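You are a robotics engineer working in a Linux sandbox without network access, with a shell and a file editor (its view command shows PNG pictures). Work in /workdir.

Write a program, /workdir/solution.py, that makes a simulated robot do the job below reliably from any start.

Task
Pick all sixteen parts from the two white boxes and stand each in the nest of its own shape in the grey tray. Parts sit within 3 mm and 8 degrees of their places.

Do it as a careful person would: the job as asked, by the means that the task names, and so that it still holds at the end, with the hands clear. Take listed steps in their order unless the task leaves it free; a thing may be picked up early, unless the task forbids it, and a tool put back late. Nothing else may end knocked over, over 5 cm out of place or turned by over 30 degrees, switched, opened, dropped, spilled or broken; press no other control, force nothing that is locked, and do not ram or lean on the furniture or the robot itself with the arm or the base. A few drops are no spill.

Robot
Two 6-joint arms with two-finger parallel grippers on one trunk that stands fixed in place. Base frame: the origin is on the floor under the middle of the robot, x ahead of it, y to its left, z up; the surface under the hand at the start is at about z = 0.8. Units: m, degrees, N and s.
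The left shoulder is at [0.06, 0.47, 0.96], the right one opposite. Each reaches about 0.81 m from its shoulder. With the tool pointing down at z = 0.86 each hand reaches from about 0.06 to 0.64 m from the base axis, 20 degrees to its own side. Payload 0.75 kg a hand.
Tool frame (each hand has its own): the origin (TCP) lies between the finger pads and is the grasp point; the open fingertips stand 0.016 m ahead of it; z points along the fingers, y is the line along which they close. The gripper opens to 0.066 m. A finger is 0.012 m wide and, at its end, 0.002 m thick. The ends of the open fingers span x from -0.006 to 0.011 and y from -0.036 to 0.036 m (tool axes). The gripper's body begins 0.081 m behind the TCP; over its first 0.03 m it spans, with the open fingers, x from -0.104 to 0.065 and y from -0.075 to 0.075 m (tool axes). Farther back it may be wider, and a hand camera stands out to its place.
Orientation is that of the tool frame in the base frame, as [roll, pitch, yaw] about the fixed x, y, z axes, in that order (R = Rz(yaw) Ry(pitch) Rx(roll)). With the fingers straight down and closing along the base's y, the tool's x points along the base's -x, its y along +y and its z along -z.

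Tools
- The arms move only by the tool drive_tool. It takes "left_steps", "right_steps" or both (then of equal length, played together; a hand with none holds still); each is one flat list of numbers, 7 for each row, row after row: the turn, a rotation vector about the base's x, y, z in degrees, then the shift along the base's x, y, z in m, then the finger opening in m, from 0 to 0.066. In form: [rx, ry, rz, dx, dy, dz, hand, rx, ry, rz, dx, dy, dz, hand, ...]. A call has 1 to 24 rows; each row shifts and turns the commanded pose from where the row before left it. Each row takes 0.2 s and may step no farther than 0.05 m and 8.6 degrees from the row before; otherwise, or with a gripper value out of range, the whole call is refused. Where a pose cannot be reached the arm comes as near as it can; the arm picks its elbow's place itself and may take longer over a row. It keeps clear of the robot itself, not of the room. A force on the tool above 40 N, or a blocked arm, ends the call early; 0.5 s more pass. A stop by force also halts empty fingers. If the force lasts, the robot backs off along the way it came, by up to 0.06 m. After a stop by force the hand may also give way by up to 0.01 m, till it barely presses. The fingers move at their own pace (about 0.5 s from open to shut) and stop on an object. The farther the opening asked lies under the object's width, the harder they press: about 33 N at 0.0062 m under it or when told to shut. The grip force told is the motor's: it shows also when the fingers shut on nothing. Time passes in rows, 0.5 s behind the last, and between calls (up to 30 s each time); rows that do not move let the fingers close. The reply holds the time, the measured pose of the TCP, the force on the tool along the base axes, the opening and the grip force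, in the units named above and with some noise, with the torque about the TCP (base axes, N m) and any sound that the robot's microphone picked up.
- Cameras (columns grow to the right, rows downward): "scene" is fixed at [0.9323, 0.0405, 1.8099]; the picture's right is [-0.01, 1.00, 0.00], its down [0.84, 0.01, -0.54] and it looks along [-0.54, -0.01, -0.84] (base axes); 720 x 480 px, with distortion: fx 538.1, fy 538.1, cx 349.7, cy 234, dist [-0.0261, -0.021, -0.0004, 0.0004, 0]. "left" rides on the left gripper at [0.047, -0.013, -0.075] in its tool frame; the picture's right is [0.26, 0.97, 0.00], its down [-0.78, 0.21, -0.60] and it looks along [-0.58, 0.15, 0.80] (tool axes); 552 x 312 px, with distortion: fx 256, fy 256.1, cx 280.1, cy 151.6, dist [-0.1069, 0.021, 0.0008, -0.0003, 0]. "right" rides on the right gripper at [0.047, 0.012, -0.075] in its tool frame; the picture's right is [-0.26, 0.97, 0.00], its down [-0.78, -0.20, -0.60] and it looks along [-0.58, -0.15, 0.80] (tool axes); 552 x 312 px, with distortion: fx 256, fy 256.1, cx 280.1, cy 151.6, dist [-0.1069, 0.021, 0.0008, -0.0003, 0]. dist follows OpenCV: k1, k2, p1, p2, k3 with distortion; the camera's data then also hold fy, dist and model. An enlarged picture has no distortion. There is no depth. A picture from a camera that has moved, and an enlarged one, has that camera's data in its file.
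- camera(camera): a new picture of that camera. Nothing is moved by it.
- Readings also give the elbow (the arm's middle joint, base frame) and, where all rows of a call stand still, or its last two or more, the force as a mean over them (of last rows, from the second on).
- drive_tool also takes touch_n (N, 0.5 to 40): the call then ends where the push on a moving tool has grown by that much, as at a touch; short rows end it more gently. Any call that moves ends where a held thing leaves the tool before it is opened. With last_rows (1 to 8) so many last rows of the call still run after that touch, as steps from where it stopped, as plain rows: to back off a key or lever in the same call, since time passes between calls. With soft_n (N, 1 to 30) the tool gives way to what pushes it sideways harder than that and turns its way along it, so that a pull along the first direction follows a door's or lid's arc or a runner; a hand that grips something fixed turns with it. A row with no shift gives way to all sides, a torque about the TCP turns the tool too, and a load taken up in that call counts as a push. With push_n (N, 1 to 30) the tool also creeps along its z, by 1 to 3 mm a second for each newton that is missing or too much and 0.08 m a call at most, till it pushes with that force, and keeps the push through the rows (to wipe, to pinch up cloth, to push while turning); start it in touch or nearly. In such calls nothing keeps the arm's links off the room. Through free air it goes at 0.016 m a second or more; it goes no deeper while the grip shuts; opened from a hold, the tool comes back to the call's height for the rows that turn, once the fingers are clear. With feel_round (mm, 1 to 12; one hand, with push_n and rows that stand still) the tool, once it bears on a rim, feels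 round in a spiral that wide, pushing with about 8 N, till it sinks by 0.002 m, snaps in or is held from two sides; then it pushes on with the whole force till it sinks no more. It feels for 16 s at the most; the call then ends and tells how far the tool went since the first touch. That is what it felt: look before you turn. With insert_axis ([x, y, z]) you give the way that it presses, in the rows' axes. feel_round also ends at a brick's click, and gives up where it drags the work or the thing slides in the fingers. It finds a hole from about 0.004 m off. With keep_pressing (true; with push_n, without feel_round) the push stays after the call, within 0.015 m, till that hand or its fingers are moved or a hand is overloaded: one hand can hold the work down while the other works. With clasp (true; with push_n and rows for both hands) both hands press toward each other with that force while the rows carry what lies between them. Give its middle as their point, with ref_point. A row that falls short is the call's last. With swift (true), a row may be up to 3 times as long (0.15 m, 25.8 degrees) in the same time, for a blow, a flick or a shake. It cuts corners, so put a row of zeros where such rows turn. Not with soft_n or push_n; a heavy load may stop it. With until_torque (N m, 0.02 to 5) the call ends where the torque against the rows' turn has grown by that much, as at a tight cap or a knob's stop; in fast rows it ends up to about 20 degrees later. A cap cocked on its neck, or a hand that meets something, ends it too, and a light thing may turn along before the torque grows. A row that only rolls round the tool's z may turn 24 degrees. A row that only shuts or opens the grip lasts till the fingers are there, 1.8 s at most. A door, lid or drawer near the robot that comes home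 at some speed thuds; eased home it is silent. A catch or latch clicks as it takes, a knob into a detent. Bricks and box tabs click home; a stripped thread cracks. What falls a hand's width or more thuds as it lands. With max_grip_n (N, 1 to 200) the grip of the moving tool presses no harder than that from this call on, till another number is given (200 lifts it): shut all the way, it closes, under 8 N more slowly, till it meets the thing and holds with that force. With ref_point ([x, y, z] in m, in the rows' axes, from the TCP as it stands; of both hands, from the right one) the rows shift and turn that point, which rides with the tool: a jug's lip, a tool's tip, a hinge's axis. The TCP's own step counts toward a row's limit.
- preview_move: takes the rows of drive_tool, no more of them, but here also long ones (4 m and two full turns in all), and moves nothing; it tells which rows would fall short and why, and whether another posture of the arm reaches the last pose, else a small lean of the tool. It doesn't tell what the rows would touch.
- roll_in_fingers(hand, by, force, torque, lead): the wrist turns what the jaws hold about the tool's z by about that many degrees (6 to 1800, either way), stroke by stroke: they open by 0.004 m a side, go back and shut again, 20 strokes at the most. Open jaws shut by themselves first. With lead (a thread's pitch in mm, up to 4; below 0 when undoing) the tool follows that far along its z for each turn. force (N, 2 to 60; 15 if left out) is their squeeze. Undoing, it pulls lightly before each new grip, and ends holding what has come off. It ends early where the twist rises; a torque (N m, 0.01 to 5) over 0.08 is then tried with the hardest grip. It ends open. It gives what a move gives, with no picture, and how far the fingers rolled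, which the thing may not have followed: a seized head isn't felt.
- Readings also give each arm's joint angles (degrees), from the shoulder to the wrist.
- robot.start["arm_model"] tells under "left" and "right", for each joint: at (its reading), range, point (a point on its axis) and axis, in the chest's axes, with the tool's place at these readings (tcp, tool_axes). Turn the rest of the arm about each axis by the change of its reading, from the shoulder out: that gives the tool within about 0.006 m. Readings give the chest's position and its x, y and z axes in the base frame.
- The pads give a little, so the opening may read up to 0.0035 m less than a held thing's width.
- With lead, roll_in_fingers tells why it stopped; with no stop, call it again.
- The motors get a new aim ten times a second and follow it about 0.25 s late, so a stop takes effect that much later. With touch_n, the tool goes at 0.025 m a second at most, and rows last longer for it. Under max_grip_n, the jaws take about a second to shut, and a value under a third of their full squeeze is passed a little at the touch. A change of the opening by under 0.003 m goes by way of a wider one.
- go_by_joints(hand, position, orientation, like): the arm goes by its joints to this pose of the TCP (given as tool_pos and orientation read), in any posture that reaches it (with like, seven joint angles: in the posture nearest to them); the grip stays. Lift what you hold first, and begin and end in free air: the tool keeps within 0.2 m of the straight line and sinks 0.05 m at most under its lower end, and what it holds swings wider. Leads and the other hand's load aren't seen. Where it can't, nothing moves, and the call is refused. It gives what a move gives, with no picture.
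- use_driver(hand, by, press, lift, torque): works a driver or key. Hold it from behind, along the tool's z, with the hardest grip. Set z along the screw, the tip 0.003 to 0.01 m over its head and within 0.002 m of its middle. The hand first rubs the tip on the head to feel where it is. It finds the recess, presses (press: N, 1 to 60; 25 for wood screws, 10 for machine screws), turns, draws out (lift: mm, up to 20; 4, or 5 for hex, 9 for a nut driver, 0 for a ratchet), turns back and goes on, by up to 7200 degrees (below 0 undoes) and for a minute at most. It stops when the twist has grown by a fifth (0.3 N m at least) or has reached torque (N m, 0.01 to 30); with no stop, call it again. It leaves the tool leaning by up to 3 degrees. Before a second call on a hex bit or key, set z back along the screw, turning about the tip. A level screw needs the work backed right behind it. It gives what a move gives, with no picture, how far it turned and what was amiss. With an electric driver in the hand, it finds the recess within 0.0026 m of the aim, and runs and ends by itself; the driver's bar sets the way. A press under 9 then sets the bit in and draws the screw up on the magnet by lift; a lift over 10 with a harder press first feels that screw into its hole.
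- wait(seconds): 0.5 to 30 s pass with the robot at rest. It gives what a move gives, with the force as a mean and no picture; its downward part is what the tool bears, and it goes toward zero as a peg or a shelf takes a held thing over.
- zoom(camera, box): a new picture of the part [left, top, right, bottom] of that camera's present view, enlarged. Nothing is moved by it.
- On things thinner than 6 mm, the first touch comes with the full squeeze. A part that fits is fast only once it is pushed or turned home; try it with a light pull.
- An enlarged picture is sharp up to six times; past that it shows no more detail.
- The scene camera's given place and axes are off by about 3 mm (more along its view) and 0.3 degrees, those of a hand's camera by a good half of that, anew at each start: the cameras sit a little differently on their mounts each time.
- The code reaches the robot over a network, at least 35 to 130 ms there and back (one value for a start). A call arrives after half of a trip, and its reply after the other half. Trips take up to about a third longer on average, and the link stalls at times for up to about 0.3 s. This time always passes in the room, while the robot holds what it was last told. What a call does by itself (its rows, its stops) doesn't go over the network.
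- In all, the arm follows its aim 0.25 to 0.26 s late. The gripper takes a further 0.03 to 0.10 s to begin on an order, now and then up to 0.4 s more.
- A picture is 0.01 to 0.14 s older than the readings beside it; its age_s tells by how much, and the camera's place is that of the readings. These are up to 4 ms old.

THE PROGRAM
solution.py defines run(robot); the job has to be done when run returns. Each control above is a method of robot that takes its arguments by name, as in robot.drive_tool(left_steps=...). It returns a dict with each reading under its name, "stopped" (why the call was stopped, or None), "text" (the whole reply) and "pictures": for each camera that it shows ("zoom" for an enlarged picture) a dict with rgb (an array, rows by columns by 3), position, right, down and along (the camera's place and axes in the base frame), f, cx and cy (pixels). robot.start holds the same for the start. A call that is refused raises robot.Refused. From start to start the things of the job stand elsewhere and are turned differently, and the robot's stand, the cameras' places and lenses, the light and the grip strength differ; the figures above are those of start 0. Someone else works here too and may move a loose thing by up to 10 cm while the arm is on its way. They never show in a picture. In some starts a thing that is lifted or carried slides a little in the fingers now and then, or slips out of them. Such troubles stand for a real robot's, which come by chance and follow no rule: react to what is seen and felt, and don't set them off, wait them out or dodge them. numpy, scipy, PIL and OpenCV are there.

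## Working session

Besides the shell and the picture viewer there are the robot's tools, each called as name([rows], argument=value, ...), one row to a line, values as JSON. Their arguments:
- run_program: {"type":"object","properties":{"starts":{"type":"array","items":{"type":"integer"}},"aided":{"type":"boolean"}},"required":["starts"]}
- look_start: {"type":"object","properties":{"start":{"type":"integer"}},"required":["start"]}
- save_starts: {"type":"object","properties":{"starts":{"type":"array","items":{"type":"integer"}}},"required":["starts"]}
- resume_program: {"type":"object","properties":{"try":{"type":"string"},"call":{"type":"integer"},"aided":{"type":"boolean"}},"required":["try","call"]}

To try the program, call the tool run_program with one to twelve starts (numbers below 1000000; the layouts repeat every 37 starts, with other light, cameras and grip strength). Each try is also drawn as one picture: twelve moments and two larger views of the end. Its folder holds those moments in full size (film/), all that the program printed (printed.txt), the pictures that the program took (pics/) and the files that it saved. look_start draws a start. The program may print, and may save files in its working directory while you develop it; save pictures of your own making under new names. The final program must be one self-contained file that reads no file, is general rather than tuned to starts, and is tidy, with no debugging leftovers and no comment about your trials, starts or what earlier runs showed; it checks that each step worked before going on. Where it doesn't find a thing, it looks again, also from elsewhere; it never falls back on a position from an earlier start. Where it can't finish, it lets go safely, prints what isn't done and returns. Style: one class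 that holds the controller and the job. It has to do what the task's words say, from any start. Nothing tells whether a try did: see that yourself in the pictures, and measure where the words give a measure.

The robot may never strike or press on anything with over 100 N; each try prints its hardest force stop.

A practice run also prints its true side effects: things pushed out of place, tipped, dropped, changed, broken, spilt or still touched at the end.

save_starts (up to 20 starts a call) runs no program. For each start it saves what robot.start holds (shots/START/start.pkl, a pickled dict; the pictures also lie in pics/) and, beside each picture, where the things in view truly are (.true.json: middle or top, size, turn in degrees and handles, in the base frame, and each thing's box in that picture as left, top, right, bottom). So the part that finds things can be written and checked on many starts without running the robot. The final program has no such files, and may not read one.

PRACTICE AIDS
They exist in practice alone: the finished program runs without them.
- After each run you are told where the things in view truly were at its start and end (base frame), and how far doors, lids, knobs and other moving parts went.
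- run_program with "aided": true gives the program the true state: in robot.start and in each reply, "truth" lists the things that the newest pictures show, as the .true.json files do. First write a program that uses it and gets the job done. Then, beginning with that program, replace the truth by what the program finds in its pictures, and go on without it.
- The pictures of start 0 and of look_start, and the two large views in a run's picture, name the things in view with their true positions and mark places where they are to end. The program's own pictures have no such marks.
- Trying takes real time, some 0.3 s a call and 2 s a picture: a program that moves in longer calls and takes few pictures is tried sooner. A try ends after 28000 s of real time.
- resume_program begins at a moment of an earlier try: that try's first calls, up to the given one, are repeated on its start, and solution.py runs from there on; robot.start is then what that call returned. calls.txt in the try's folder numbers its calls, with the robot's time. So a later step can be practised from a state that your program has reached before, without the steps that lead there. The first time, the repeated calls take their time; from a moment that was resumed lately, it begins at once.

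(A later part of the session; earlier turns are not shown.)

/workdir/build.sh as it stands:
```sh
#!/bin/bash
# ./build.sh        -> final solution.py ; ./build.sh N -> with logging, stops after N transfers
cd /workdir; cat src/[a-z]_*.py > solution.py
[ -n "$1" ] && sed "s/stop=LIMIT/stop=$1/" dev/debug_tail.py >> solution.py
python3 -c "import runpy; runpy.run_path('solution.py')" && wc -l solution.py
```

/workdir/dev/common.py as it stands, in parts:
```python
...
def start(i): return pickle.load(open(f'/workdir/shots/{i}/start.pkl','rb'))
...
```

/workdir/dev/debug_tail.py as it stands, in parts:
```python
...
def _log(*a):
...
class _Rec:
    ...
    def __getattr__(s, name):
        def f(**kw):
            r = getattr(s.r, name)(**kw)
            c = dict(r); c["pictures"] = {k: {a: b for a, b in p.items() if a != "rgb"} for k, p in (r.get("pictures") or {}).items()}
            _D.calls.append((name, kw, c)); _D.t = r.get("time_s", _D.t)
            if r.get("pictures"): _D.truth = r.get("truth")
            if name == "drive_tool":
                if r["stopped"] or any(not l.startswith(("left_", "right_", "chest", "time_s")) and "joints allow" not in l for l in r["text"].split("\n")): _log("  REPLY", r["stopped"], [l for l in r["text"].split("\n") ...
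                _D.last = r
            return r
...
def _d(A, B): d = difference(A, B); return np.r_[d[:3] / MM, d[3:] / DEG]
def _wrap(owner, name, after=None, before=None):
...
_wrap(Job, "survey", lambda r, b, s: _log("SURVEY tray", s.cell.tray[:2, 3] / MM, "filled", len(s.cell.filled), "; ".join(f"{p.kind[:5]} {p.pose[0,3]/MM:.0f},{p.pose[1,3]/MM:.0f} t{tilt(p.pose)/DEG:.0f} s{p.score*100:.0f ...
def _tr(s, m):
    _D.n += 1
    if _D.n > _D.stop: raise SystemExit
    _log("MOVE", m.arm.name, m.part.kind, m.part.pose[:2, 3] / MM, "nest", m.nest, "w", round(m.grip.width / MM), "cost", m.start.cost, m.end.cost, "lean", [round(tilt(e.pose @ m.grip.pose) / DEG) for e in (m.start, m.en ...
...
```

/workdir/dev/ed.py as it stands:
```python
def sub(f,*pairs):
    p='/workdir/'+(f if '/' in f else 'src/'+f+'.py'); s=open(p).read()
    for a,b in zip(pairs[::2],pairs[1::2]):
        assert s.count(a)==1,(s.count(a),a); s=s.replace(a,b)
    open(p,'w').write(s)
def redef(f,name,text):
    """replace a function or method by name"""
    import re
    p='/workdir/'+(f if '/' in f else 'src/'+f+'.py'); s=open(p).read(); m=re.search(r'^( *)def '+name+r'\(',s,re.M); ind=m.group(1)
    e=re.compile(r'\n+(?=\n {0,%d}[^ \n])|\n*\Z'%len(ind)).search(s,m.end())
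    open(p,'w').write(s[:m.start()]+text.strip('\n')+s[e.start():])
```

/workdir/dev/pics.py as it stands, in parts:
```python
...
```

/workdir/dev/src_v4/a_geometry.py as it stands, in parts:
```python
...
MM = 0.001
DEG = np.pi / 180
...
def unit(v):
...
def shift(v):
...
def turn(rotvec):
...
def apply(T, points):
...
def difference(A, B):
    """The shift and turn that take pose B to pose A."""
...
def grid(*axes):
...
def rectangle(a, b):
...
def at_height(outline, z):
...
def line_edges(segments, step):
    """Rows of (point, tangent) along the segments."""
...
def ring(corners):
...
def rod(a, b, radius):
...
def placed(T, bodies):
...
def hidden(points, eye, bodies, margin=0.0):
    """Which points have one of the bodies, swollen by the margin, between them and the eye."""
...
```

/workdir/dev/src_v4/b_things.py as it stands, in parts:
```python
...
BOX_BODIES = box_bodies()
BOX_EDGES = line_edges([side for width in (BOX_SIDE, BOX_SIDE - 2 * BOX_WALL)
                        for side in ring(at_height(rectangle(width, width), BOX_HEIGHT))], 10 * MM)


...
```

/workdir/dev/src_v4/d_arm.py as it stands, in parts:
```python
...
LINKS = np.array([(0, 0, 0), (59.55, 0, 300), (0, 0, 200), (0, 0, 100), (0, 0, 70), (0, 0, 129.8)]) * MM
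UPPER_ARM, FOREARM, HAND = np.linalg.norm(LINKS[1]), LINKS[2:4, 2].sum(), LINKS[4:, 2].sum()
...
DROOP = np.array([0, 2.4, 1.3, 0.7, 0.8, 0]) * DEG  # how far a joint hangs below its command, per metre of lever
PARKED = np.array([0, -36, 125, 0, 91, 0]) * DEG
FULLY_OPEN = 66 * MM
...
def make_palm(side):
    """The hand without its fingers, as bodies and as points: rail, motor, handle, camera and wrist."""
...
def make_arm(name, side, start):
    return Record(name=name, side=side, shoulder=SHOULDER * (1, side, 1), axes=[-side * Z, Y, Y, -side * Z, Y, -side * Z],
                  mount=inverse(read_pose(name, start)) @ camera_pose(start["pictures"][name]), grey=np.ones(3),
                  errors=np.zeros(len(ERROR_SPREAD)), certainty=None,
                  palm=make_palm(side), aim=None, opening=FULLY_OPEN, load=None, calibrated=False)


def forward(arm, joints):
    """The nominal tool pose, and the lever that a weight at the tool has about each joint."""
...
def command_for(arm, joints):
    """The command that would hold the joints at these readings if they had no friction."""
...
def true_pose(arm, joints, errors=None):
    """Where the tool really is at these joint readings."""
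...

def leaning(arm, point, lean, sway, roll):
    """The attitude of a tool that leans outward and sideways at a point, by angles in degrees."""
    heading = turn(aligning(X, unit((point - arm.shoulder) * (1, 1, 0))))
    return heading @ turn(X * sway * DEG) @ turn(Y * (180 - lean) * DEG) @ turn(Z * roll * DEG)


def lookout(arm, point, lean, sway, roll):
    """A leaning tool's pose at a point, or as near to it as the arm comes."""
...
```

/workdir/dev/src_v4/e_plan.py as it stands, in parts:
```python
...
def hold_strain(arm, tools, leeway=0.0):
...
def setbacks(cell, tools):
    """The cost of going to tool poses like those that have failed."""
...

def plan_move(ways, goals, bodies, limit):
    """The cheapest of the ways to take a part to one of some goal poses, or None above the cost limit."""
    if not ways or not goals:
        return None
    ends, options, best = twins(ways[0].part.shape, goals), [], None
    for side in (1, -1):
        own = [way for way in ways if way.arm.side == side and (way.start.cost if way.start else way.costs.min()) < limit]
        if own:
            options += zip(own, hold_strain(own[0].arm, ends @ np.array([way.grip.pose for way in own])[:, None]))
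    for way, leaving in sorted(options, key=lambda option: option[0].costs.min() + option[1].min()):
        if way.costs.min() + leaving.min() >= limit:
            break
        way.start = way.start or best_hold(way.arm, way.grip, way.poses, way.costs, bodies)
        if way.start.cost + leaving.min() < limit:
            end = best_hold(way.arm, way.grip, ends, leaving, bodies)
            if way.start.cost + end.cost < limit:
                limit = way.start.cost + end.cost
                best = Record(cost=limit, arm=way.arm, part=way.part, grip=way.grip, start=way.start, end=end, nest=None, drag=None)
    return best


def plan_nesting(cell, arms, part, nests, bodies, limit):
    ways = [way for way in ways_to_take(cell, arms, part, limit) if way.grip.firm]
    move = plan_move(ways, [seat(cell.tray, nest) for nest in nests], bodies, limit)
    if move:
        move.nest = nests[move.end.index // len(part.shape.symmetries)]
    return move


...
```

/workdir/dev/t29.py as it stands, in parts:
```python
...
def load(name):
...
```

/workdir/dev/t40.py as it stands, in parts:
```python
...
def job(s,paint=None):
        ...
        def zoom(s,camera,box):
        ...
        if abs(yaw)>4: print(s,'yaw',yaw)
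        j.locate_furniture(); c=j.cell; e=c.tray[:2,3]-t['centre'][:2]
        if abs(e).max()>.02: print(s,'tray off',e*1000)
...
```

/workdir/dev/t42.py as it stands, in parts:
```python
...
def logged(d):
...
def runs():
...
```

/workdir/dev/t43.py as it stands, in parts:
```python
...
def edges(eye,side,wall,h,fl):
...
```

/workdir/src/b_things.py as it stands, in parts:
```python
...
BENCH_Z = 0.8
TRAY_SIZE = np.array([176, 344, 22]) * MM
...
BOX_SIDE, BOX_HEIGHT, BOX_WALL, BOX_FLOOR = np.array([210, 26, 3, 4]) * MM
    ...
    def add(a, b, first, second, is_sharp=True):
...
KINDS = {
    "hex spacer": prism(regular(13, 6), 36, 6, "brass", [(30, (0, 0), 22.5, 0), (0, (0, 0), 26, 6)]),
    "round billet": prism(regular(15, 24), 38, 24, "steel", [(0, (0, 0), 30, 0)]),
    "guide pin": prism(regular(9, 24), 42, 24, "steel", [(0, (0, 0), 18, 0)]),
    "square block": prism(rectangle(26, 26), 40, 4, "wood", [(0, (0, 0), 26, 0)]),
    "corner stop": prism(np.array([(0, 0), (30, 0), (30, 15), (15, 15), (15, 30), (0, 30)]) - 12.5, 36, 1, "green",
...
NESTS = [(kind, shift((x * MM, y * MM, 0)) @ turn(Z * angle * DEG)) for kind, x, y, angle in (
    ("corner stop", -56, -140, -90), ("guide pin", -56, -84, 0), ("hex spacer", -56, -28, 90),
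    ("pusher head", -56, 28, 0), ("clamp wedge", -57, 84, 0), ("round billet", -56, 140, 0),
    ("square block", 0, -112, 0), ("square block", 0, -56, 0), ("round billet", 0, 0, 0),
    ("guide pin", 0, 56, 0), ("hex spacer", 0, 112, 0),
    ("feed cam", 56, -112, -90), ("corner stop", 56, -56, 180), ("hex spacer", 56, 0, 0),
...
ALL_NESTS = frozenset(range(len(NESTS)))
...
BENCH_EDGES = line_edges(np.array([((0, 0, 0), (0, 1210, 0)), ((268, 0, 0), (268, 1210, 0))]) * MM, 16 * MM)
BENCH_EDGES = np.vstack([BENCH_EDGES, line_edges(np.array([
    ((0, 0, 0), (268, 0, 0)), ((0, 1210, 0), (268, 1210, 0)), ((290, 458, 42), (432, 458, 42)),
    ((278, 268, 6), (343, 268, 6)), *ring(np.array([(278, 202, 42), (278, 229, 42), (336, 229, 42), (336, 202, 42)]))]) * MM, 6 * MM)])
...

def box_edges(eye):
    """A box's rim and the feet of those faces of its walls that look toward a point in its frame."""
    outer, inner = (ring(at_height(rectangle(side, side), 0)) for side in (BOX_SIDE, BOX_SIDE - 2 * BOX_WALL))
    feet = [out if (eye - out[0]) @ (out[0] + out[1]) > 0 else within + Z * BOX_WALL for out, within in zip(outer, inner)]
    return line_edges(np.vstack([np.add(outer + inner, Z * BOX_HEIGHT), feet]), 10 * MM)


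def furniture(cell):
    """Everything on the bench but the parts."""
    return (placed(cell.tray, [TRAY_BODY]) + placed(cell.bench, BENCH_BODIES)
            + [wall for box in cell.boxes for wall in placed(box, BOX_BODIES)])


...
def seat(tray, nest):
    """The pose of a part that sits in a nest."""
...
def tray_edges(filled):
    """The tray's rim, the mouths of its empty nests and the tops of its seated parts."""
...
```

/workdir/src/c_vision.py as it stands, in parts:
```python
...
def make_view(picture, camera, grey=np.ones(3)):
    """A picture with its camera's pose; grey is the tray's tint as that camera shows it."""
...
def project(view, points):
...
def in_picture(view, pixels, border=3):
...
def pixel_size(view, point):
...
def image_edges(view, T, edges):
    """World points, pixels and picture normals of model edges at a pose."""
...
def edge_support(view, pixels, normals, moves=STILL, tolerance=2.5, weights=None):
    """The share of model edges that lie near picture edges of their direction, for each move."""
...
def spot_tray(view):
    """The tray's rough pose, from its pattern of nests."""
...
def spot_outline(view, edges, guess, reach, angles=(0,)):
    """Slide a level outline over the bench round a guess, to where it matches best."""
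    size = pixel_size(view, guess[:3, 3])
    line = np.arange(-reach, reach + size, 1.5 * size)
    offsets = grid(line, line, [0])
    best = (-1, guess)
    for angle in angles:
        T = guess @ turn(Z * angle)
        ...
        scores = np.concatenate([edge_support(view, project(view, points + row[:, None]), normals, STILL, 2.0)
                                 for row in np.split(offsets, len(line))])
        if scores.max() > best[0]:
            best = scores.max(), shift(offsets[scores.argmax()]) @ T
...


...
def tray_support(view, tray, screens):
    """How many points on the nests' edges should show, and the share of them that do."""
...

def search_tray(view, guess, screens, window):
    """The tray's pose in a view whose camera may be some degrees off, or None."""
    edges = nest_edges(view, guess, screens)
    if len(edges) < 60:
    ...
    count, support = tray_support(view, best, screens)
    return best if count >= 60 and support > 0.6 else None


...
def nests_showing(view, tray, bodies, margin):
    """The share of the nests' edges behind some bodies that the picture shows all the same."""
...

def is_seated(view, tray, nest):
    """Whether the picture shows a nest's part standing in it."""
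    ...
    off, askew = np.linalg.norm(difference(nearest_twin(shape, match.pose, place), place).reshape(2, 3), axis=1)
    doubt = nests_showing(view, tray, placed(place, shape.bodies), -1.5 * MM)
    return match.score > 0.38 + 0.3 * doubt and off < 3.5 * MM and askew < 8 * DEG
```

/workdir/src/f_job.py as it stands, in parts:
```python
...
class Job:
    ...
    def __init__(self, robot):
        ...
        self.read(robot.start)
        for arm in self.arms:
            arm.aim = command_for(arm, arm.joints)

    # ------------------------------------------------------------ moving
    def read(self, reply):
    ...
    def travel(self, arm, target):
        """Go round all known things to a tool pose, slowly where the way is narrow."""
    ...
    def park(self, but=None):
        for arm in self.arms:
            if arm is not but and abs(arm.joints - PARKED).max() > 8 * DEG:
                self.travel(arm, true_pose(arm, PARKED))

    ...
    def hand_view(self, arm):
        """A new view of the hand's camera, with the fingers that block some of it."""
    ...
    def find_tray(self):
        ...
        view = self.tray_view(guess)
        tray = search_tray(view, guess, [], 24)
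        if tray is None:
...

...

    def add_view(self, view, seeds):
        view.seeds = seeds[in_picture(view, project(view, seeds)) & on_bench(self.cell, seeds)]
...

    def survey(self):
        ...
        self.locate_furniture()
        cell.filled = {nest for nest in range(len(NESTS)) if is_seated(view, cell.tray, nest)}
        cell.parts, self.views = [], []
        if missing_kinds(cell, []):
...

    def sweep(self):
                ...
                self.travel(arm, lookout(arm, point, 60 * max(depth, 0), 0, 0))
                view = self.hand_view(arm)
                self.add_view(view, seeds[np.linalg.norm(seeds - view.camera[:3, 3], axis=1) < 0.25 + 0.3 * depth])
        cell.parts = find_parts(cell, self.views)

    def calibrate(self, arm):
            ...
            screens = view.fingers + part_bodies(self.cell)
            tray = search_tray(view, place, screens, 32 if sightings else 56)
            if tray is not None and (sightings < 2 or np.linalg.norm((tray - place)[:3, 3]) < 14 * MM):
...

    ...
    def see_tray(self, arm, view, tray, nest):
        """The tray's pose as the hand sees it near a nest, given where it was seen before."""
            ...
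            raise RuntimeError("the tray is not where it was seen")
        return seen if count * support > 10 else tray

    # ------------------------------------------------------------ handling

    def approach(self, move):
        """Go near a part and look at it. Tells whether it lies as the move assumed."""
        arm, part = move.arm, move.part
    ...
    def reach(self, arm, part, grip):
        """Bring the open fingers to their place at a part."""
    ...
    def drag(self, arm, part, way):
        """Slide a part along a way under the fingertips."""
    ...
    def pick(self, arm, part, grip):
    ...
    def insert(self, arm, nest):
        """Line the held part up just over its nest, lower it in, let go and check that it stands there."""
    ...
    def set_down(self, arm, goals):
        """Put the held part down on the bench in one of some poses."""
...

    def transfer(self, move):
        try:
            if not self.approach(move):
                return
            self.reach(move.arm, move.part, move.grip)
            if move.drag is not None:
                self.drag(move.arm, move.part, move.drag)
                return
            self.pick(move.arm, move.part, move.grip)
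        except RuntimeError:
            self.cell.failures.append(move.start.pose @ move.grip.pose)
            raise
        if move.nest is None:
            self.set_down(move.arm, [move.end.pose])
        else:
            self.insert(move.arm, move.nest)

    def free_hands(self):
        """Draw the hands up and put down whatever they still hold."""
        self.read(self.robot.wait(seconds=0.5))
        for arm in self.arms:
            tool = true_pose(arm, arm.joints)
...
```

```bash
cd /workdir && python - <<'E'
import sys,re; sys.path.insert(0,'dev')
from ed import *
s=open('src/b_things.py').read()
a=s.index('\n\ndef box_edges'); b=s.index('\n\ndef furniture')
s=s[:a]+'''BOX_EDGES = line_edges([side for width in (BOX_SIDE, BOX_SIDE - 2 * BOX_WALL)
                        for side in ring(at_height(rectangle(width, width), BOX_HEIGHT))], 10 * MM)
'''+s[b:]; open('src/b_things.py','w').write(s)
redef('f_job','locate_furniture','''
    def locate(self, edges, guess, reach, angles, detail):
        """Find an outline in the scene picture, then more exactly in an enlarged view round a point of it."""
        rough = spot_outline(self.scene, edges, guess, reach, angles)
        view = self.zoom(apply(rough, np.array(detail)), (0.14, 0.16)) or self.scene
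        shown = edges[in_picture(view, project(view, apply(rough, edges[:, 0])), 12)]
        return spot_outline(view, shown, rough, 0.03, angles / 2) if len(shown) > 50 else rough

    def locate_furniture(self):
        cell = self.cell
        if cell.bench is None:
            guess = shift(np.r_[cell.tray[:2, 3] - (0.16, 0.59), BENCH_Z])
            cell.bench = self.locate(BENCH_EDGES, guess, 0.15, np.zeros(1), (0.27, 0.14, 0.02))
        cell.boxes = [self.locate(BOX_EDGES, cell.bench @ shift((0.15, y, 0)), 0.11, np.arange(-8, 9, 2) * DEG, (0, 0, 0.02))
                      for y in (0.28, 0.905)]
''')
sub('c_vision','''                                 for row in np.split(offsets, len(line))])
''','''                                 for row in np.split(offsets, len(line))]) - 0.02 * np.linalg.norm(offsets, axis=1) / reach
''')
sub('d_arm','PARKED = np.array([0, -36, 125, 0, 91, 0]) * DEG','PARKINGS = [np.array([heading, lift, 89 - lift, 0, 91, 0]) * DEG for lift in (-36, -12) for heading in (0, -45, -90)]',
'palm=make_palm(side), aim=None,','palm=make_palm(side), parking=None, aim=None,',
'''def leaning(arm''','''def best_parking(arm, eye, tray):
    """The joint readings at which a resting arm hides least of the tray and its surroundings from an eye."""
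    def cost(joints):
        tool = forward(arm, joints)[0]
        elbow = arm.shoulder + apply(turn(arm.axes[0] * joints[0]) @ turn(Y * joints[1]), LINKS[1])
        bodies = placed(tool, arm.palm.bodies) + [rod(elbow, end, 40 * MM) for end in (arm.shoulder, apply(tool, -Z * HAND))]
        top = grid(*[np.linspace(-0.5, 0.5, 15) * size for size in TRAY_SIZE[:2]], [0])
        return hidden(apply(tray, np.vstack([top, 3.4 * top])), eye, bodies, 10 * MM).mean() + 0.008 * abs(joints - PARKINGS[0]).sum()

    return min(PARKINGS, key=cost)


def leaning(arm''')
sub('f_job','''            if arm is not but and abs(arm.joints - PARKED).max() > 8 * DEG:
                self.travel(arm, true_pose(arm, PARKED))''','''            if arm is not but and abs(arm.joints - arm.parking).max() > 8 * DEG:
                self.travel(arm, true_pose(arm, arm.parking))''',
'''        for arm in self.arms:
            arm.aim = command_for(arm, arm.joints)
''','''        tray = spot_tray(make_view(robot.start["pictures"]["scene"], self.scene_camera))
        for arm in self.arms:
            arm.aim, arm.parking = command_for(arm, arm.joints), best_parking(arm, self.scene_camera[:3, 3], tray)
''')
E
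./build.sh; cat > dev/t44.py <<'E'
import sys; sys.path.insert(0,'/workdir/dev')
import t40,builtins
from t40 import *
def mn(*a,key=None):
    if key and a[0] is PARKINGS: t40.C.append([round(100*key(x),1) for x in a[0]]+[round(100*key(np.array([h,l,89-l,0,91,0])*DEG),1) for l in (-36,-12) for h in (45,90)])
    return builtins.min(*a,key=key)
t40.min=mn
for s in sorted(map(int,os.listdir('/workdir/shots'))):
    t40.C=[]; j=job(s)
    for arm,c in zip(j.arms,t40.C):
        if c[0]>0.5: print(s,arm.name,arm.parking[:2]/DEG,*c)
E
OMP_NUM_THREADS=1 python dev/t44.py
```

```text
1790 solution.py
5 left [-45. -36.] 0.9 0.6 1.3 4.4 1.3 1.9 0.6 1.3 2.2 1.9
22 left [-45. -36.] 1.3 0.6 1.3 10.7 2.0 1.9 0.6 1.3 4.2 1.9
25 left [-45. -36.] 0.9 0.6 1.3 4.2 1.3 1.9 0.6 1.3 2.0 1.9
30 left [-45. -36.] 0.7 0.6 1.3 3.3 1.3 1.9 0.6 1.3 2.4 1.9
35 left [-45. -36.] 1.3 0.6 1.3 8.2 1.3 1.9 1.1 1.3 6.2 1.9
38 left [-45. -36.] 0.9 0.6 1.3 4.7 1.3 1.9 0.6 1.3 1.7 1.9
200 left [  0. -12.] 42.7 72.2 66.8 18.2 21.3 25.5 28.4 79.9 19.3 52.6
201 right [-45. -36.] 1.1 0.6 1.3 4.9 1.5 1.9 0.6 1.3 2.9 1.9
212 right [-45. -36.] 0.7 0.6 1.3 4.4 1.3 1.9 0.6 1.3 2.0 1.9
215 left [-45. -36.] 0.7 0.6 1.3 3.6 1.3 1.9 0.6 1.3 2.2 1.9
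217 left [-45. -36.] 1.3 0.6 1.3 4.4 1.3 1.9 0.6 1.3 3.7 1.9
228 left [-45. -36.] 0.7 0.6 1.3 2.9 1.3 1.9 0.6 1.3 2.4 1.9
239 right [-90. -36.] 40.9 4.2 1.3 75.8 37.7 1.9 7.7 1.3 11.1 1.9
246 right [-45. -36.] 7.3 1.1 1.3 41.3 12.2 1.9 3.3 1.3 5.1 1.9
250 left [-45. -36.] 0.9 0.6 1.3 4.7 1.3 1.9 0.6 1.3 1.5 1.9
252 right [-45. -36.] 0.9 0.6 1.3 4.7 1.3 1.9 0.6 1.3 2.0 1.9
280 right [-90. -36.] 2.2 1.5 1.3 18.4 3.5 1.9 0.9 1.3 4.9 1.9
```

```bash
cd /workdir && python - <<'E'
import sys,re; sys.path.insert(0,'dev')
from ed import *
sub('d_arm','+ 0.008 * abs','+ 0.02 * abs','for lift in (-36, -12)','for lift in (-36, -15)')
E
./build.sh; cat > dev/t45.py <<'E'
"""tray finding with a painted pole"""
import sys; sys.path.insert(0,'/workdir/dev')
from t42 import *
rng=np.random.default_rng(0); A=[]
for s,j in runs():
    T=j.cell.tray; v=j.first; a=tray_support(v,T,[])[1]; E=tray_edges(set()); f=lambda:edge_support(v,*image_edges(v,T,E)[1:])[0]; fa=f()
    p=apply(T,np.array([0,rng.uniform(-.1,.1),0]))
    for w in (v,j.scene):
        u=project(w,p)[0]; h=0.035/pixel_size(w,p); w.rgb=w.rgb.copy(); w.rgb[:,int(u-h):int(u+h)]=np.clip((110,98,96)+rng.normal(0,1.5,w.rgb[:,int(u-h):int(u+h)].shape),0,255); w.maps={}
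    g=spot_tray(j.scene); d=difference(g,T)
    old=t40.tray_support; sup=[]; t40.tray_support=lambda *x:(sup.append(old(*x)),sup[-1])[1]
    search_tray(v,T@shift((.003,.002,0)),[],24); b=sup[-1][1]; search_tray(v,T@turn(Z*np.pi),[],24); c=sup[-1][1]; t40.tray_support=old
    A.append((a,b,c,fa,f()))
    if abs(d[:2]).max()>.008 or abs(d[5])>.1: print(s,'spot',d[:2]*1000,d[5]/DEG)
np.set_printoptions(precision=2); print(np.percentile(A,[0,10,50,100],axis=0))
E
OMP_NUM_THREADS=1 timeout 570 python dev/t45.py
```

```text
1790 solution.pyTraceback (most recent call last):
  File "/workdir/dev/t45.py", line 3, in <module>
    from t42 import *
  File "/workdir/dev/t42.py", line 6, in <module>
    full=t40.box_edges; t40.box_edges=lambda eye:RIM; t40.find_parts=lambda *a:[]
         ^^^^^^^^^^^^^
AttributeError: module 't40' has no attribute 'box_edges'. Did you mean: 'box_bodies'?
```

```bash
cd /workdir && sed -i 's/^full=t40.box_edges; t40.box_edges=lambda eye:RIM; //' dev/t42.py; OMP_NUM_THREADS=1 timeout 570 python dev/t45.py
```

```text
[[0.79 0.51 0.1  0.79 0.6 ]
 [0.87 0.58 0.11 0.89 0.64]
 [0.91 0.68 0.13 0.92 0.71]
 [0.96 0.72 0.19 0.95 0.74]]
```

```bash
cd /workdir && python - <<'E'
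import sys,re; sys.path.insert(0,'dev')
from ed import *
sub('c_vision','''def search_tray(view, guess, screens, window):
    """The tray's pose in a view whose camera may be some degrees off, or None."""''','''def search_tray(view, guess, screens, window, least):
    """The tray's pose in a view whose camera may be some degrees off, or None unless a least share of it shows."""''','support > 0.6 else None','support > least else None',
'''def is_seated(view''','''def emptiness(view, tray, nest):
    """How much, from 0 to 1, the picture shows of what a part in this nest would hide."""
    return nests_showing(view, tray, placed(seat(tray, nest), KINDS[NESTS[nest][0]].bodies), -1.5 * MM)


def is_seated(view''','''    doubt = nests_showing(view, tray, placed(place, shape.bodies), -1.5 * MM)
    return match.score > 0.38 + 0.3 * doubt and''','''    return match.score > 0.38 + 0.3 * emptiness(view, tray, nest) and''')
sub('f_job','search_tray(view, guess, [], 24)','search_tray(view, guess, [], 24, 0.4)','32 if sightings else 56)','32 if sightings else 56, 0.6)',
'''        cell.filled = {nest for nest in range(len(NESTS)) if is_seated(view, cell.tray, nest)}
''','''        self.check_nests(view)
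''',
'''    def add_view(self''','''    def check_nests(self, view):
        """Find out which nests are filled. A hand looks at those that a scene view shows neither filled nor empty."""
        cell = self.cell
        cell.filled = {nest for nest in ALL_NESTS if is_seated(view, cell.tray, nest)}
        for nest in sorted(ALL_NESTS - cell.filled):
            place = seat(cell.tray, nest)[:3, 3]
            arm = min(self.arms, key=lambda arm: np.linalg.norm(place - arm.shoulder))
            if arm.calibrated and emptiness(view, cell.tray, nest) < 0.25:
                self.park(but=arm)
                arm.opening = FULLY_OPEN
                self.travel(arm, lookout(arm, np.r_[place[:2] - 0.05 * unit((place - arm.shoulder)[:2]), 0.91], 12, 0, 0))
                if self.sees_seated(arm, cell.tray, nest):
                    cell.filled.add(nest)
        self.park()

    def add_view(self''',
'''        return seen if count * support > 10 else tray
''','''        return seen if count * support > 10 else tray

    def sees_seated(self, arm, tray, nest):
        view = self.hand_view(arm)
        return is_seated(view, self.see_tray(arm, view, tray, nest), nest)
''','''        view = self.hand_view(arm)
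        if not is_seated(view, self.see_tray(arm, view, tray, nest), nest):
''','''        if not self.sees_seated(arm, tray, nest):
''')
sub('e_plan','def plan_move(ways, goals','def plan_move(cell, ways, goals',
'''            options += zip(own, hold_strain(own[0].arm, ends @ np.array([way.grip.pose for way in own])[:, None]))
''','''            tools = ends @ np.array([way.grip.pose for way in own])[:, None]
            options += zip(own, hold_strain(own[0].arm, tools) + setbacks(cell, tools))
''')
s=open('src/e_plan.py').read(); s=s.replace('= plan_move(ways','= plan_move(cell, ways'); open('src/e_plan.py','w').write(s)
redef('f_job','transfer','''
    def transfer(self, move):
        """Carry out a move. Where it fails, the tool's pose is noted so that the next plan differs."""
        stage = move.start
        try:
            if not self.approach(move):
                return
            self.reach(move.arm, move.part, move.grip)
            if move.drag is not None:
                self.drag(move.arm, move.part, move.drag)
                return
            self.pick(move.arm, move.part, move.grip)
            stage = move.end
            if move.nest is None:
                self.set_down(move.arm, [move.end.pose])
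            else:
                self.insert(move.arm, move.nest)
        except RuntimeError:
            self.cell.failures.append(stage.pose @ move.grip.pose)
            raise
''')
E
./build.sh; cat > dev/t46.py <<'E'
"""emptiness of unfilled nests in logged later surveys"""
import sys,re; sys.path.insert(0,'/workdir/dev')
from t42 import *
A=[]
for d in sorted(glob.glob('/workdir/runs/02[0-4]*')+glob.glob('/workdir/runs/019*')):
    try: j=logged(d)
    except Exception: continue
    calls=pickle.load(open(d+'/out.pkl','rb'))[1]
    files=iter(sorted([f for f in glob.glob(d+'/pics/*.png') if not os.path.basename(f).startswith('000')],key=lambda f:int(os.path.basename(f).split('_')[0])))
    P=[(i+1,c,p,next(files)) for i,(n,k,r) in enumerate(calls) for c,p in r['pictures'].items()]; low=[]
    for a,b in zip(P,P[1:]):
        if a[1]=='scene' and b[1]=='zoom' and a[0]>50:
            v=make_view({**b[2],'rgb':cv2.imread(b[3])[:,:,::-1].copy()},j.scene_camera,j.scene.grey); T=j.cell.tray
            F={n for n in ALL_NESTS if is_seated(v,T,n)}
            if not F: continue
            for n in ALL_NESTS-F:
                A.append(emptiness(v,T,n))
                if A[-1]<.3: low.append(f'{b[0]}:{n}={A[-1]:.1f}')
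    if low: print(d[14:],*low[:7])
np.set_printoptions(precision=2); print(len(A),np.percentile(A,[5,10,15,25,50,90]))
E
OMP_NUM_THREADS=1 timeout 570 python dev/t46.py
```

```text
1816 solution.py
019_start60 512:5=0.0
022_start15 364:3=0.0 691:15=0.3 722:15=0.1 748:15=0.1 800:15=0.0 824:15=0.1 848:15=0.1
022_start17 554:8=0.1
024_start141 124:5=0.0 160:5=0.1 173:5=0.0 422:5=0.0 433:5=0.0 467:5=0.0 477:5=0.0
878 [0.6  0.85 0.87 0.88 0.9  0.96]
```

```bash
cd /workdir && dev/S 024_start138 330 2000 130; echo; dev/S 024_start122 0 2000 130 | grep -B2 -A2 FAIL
```

```text
[338 MOVE right corner stop [392. 79.9] nest 12 w 30 cost 8 7 lean [38, 37]
[361 MOVE right clamp wedge [ 602.4 -474.2] nest None w 26 cost 4 1 lean [15, 15]
[377 MOVE left clamp wedge [392.5 2. ] nest 14 w 26 cost 6 6 lean [30, 30]
[403 MOVE right hex spacer [ 418.8 -216.6] nest 13 w 22 cost 30 18 lean [38, 37]
[431 MOVE right feed cam [ 651.4 -230. ] nest None w 34 cost 12 2 lean [23, 23]
[447 MOVE left feed cam [392.4 1.9] nest 15 w 34 cost 5 4 lean [23, 22]
[491 SURVEY filled 15 pushe 651,-280 t90 s77 MISSING []
[491 MOVE right pusher head [ 651.1 -280.3] nest 3 w 36 cost 65 16 lean [30, 60]
[503 FAIL transfer the fingers did not get round the pusher head 
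[521 SURVEY filled 15 pushe 648,-282 t90 s90 MISSING []
[521 MOVE right pusher head [ 648.4 -281.8] nest 3 w 36 cost 68 12 lean [38, 52]
[524 FAIL transfer the way to the pusher head is blocked 
[541 SURVEY filled 15 pushe 648,-282 t90 s81 MISSING []
[541 MOVE right pusher head [ 648.4 -281.8] nest None w 0 cost 3 64 lean [28, 28]
[552 MOVE right pusher head [ 655.1 -239.5] nest None w 0 cost 4 21 lean [28, 28]
[562 MOVE right pusher head [ 660.9 -197.8] nest None w 44 cost 24 4 lean [30, 30]
[577 MOVE right pusher head [ 462.3 -258. ] nest 3 w 36 cost 14 12 lean [38, 52]
[602 SURVEY filled 16 MISSING []

[195 MOVE left hex spacer [541.8 405.8] nest 10 w 22 cost 6 4 lean [30, 30]
[213 MOVE right hex spacer [ 673.9 -422.4] nest 2 w 22 cost 13 0 lean [23, 8]
[222 FAIL see_load the hex spacer is not in the fingers 
[239 SURVEY filled 7 feed 625,-323 t0 s103; hex s 672,-426 t0 s95; corne 466,367 t0 s91; squar 690,-259 t0 s90; round 422,244 t0 s
[239 MOVE left guide pin [571.9 227.1] nest None w 18 cost 0 0 lean [15, 15]
[254 MOVE right guide pin [430.8 0.2] nest 1 w 18 cost 0 0 lean [15, 15]
[277 MOVE right hex spacer [ 672.4 -426. ] nest None w 0 cost 4 9 lean [28, 28]
[291 FAIL see_part the hex spacer is not where it was seen 0
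[307 SURVEY filled 8 feed 625,-323 t0 s102; corne 466,367 t0 s91; squar 690,-259 t0 s91; clamp 453,-576 t0 s89; guide 674,219 t0 s
[307 MOVE left corner stop [465.9 367. ] nest None w 30 cost 2 1 lean [15, 15]
--
[525 MOVE left feed cam [430.4 -71.1] nest 15 w 34 cost 27 8 lean [38, 37]
[552 MOVE right hex spacer [ 672. -416.6] nest None w 0 cost 11 37 lean [24, 24]
[564 FAIL see_part the hex spacer is not where it was seen 0
[580 SURVEY filled 15 hex s 672,-397 t87 s92 MISSING []
[580 MOVE right hex spacer [ 672.1 -397.2] nest None w 0 cost 20 17 lean [24, 24]
[590 FAIL see_part the hex spacer is not where it was seen 39
[606 SURVEY filled 15 hex s 694,-378 t90 s97 MISSING []
[606 MOVE right hex spacer [ 693.8 -377.8] nest None w 0 cost 5 19 lean [36, 36]
```

```bash
cd /workdir && dev/S 024_start122 606 2000 130; dev/L 024_start122 213 222 | cut -c1-100; dev/L 024_start122 277 291 | cut -c1-100; dev/P 024_start122 213 222; dev/P 024_start122 277 291; dev/P 024_start122 552 564
```

```text
[606 SURVEY filled 15 hex s 694,-378 t90 s97 MISSING []
[606 MOVE right hex spacer [ 693.8 -377.8] nest None w 0 cost 5 19 lean [36, 36]
[618 MOVE right hex spacer [ 714.1 -348. ] nest None w 36 cost 18 3 lean [31, 30]
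[633 MOVE right hex spacer [ 604.2 -359.9] nest 13 w 26 cost 22 26 lean [46, 45]
[658 SURVEY filled 16 MISSING []
[213 tray 138 0.87 [-0. 1. -0.2 -0. ] 
[213 seated 10 hex spacer True 69 [0.8 0. 0.8]
[213 MOVE right hex spacer [ 673.9 -422.4] nest 2 w 22 cost 13.98 0.27 lean [23, 8] q5 [4, -49]
[214 travel [ 0.1 -1.6 1.2 -0.1 -0.3 0. ]
[215 travel [ 2.5 0.2 1. -0.1 -0. -0.1]
[216 part 68 [ 1.3 1. 1.5 -0. 0.2 0. ]
[217 steer [ 0.1 0.6 2.7 0. -0.3 0.1]
[218 part 68 [-0.5 0. 0.9 0.3 -0.1 -0.4]
[219 steer [ 0.1 0.1 0.1 -0.1 0.1 0. ]
[221 steer [-0.2 -1.2 0.8 0.2 0.1 0. ]
[222 FAIL see_load the hex spacer is not in the fingers 
[277 tray 136 0.89 [-0.7 -0.6 0.1 0. ] 
[277 seated 1 guide pin True 70 [0.4 0.2 1.8]
[277 MOVE right hex spacer [ 672.4 -426. ] nest None w 0 cost 4.04 9.28 lean [28, 28] q5 [43, 45]
[278 travel [-1.1 0.2 1.6 -0.1 -0.4 0.1]
[279 part 84 [ 1.6 -0.8 0.2 -0. -0. -0.6]
[280 steer [ 1.1 0.9 0.1 0.1 -0.4 0.3]
[281 part 86 [ 0.1 0.1 0.3 0. -0. 0. ]
[282 steer [ 0.6 0.5 0.6 0.1 0.1 -0.2]
[283 part 84 [ 0.2 0.1 0.2 0. -0. -0.2]
[284 steer [ 1.5 1.1 1.9 0. -0.2 0. ]
[285 steer [ 1.9 0.8 1.8 -0.1 -0.4 0.2]
[286 steer [ 1.4 0.7 1.9 0.1 -0.3 -0. ]
[287 DRAG [-1.4 -0.5 -2.5 -0.3 0.3 0.2] [-6.4, -2.1, 1.7]
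[288 steer [-0.9 0.3 -0.9 0. 0.3 0.1]
[290 steer [-1.5 -2.2 -2.5 -0.2 0. -0. ]
[291 FAIL see_part the hex spacer is not where it was seen 0
213l 216r 218r 222r
277r 279r 281r 283r 291r
552l 555r 557r 564r
```

```bash
cd /workdir && python dev/pics.py 024_start122 218 222 283 291 557 564 >/dev/null; python - <<'E'
import pickle
c=pickle.load(open('/workdir/runs/024_start122/out.pkl','rb'))[1]
for i in (219,220,221,222,286,287,288): r=c[i-1][2]; print(i,r['right_tool_pos'],r['right_width'],r['right_gripper_force'],r['right_ft_force'])
E
```

```text
219 [0.6741, -0.4219, 0.8466] 0.0317 0.1 [-4.1, -0.6, 0.9]
220 [0.6751, -0.4218, 0.8471] 0.0218 33.4 [-5.2, -0.3, 1.5]
221 [0.675, -0.423, 0.9039] 0.0 26.1 [1.7, 0.2, -1.8]Traceback (most recent call last):
  File "<stdin>", line 3, in <module>
KeyError: 'right_tool_pos'
```

View /workdir/view/a.png

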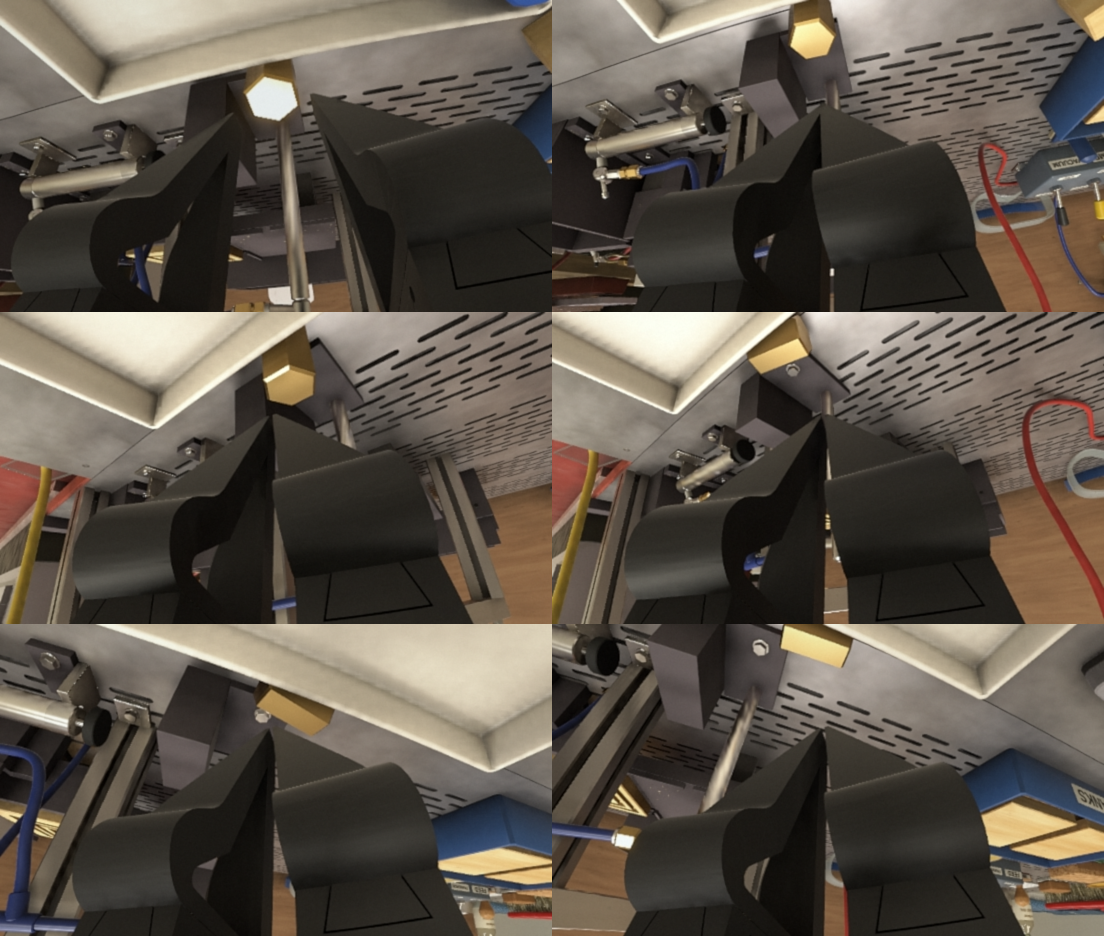

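```bash
cd /workdir && python - <<'E'
import sys,re; sys.path.insert(0,'dev')
from ed import *
sub('dev/debug_tail.py','def _tr(s, m):','''_wrap(None, "spot_outline", lambda r, b, view, edges, guess, *a: view.dist is None and _log("  outline", r[:2, 3] / MM, _d(r, guess)[[0, 1, 5]], len(edges)))
def _tr(s, m):''','"chest", "time_s")) and "joints allow" not in l for l in r["text"].split("\\n")):','"chest", "time_s", "stops so")) and "joints allow" not in l for l in r["text"].split("\\n")):')
E
./build.sh 80
```

```text
1896 solution.py
```

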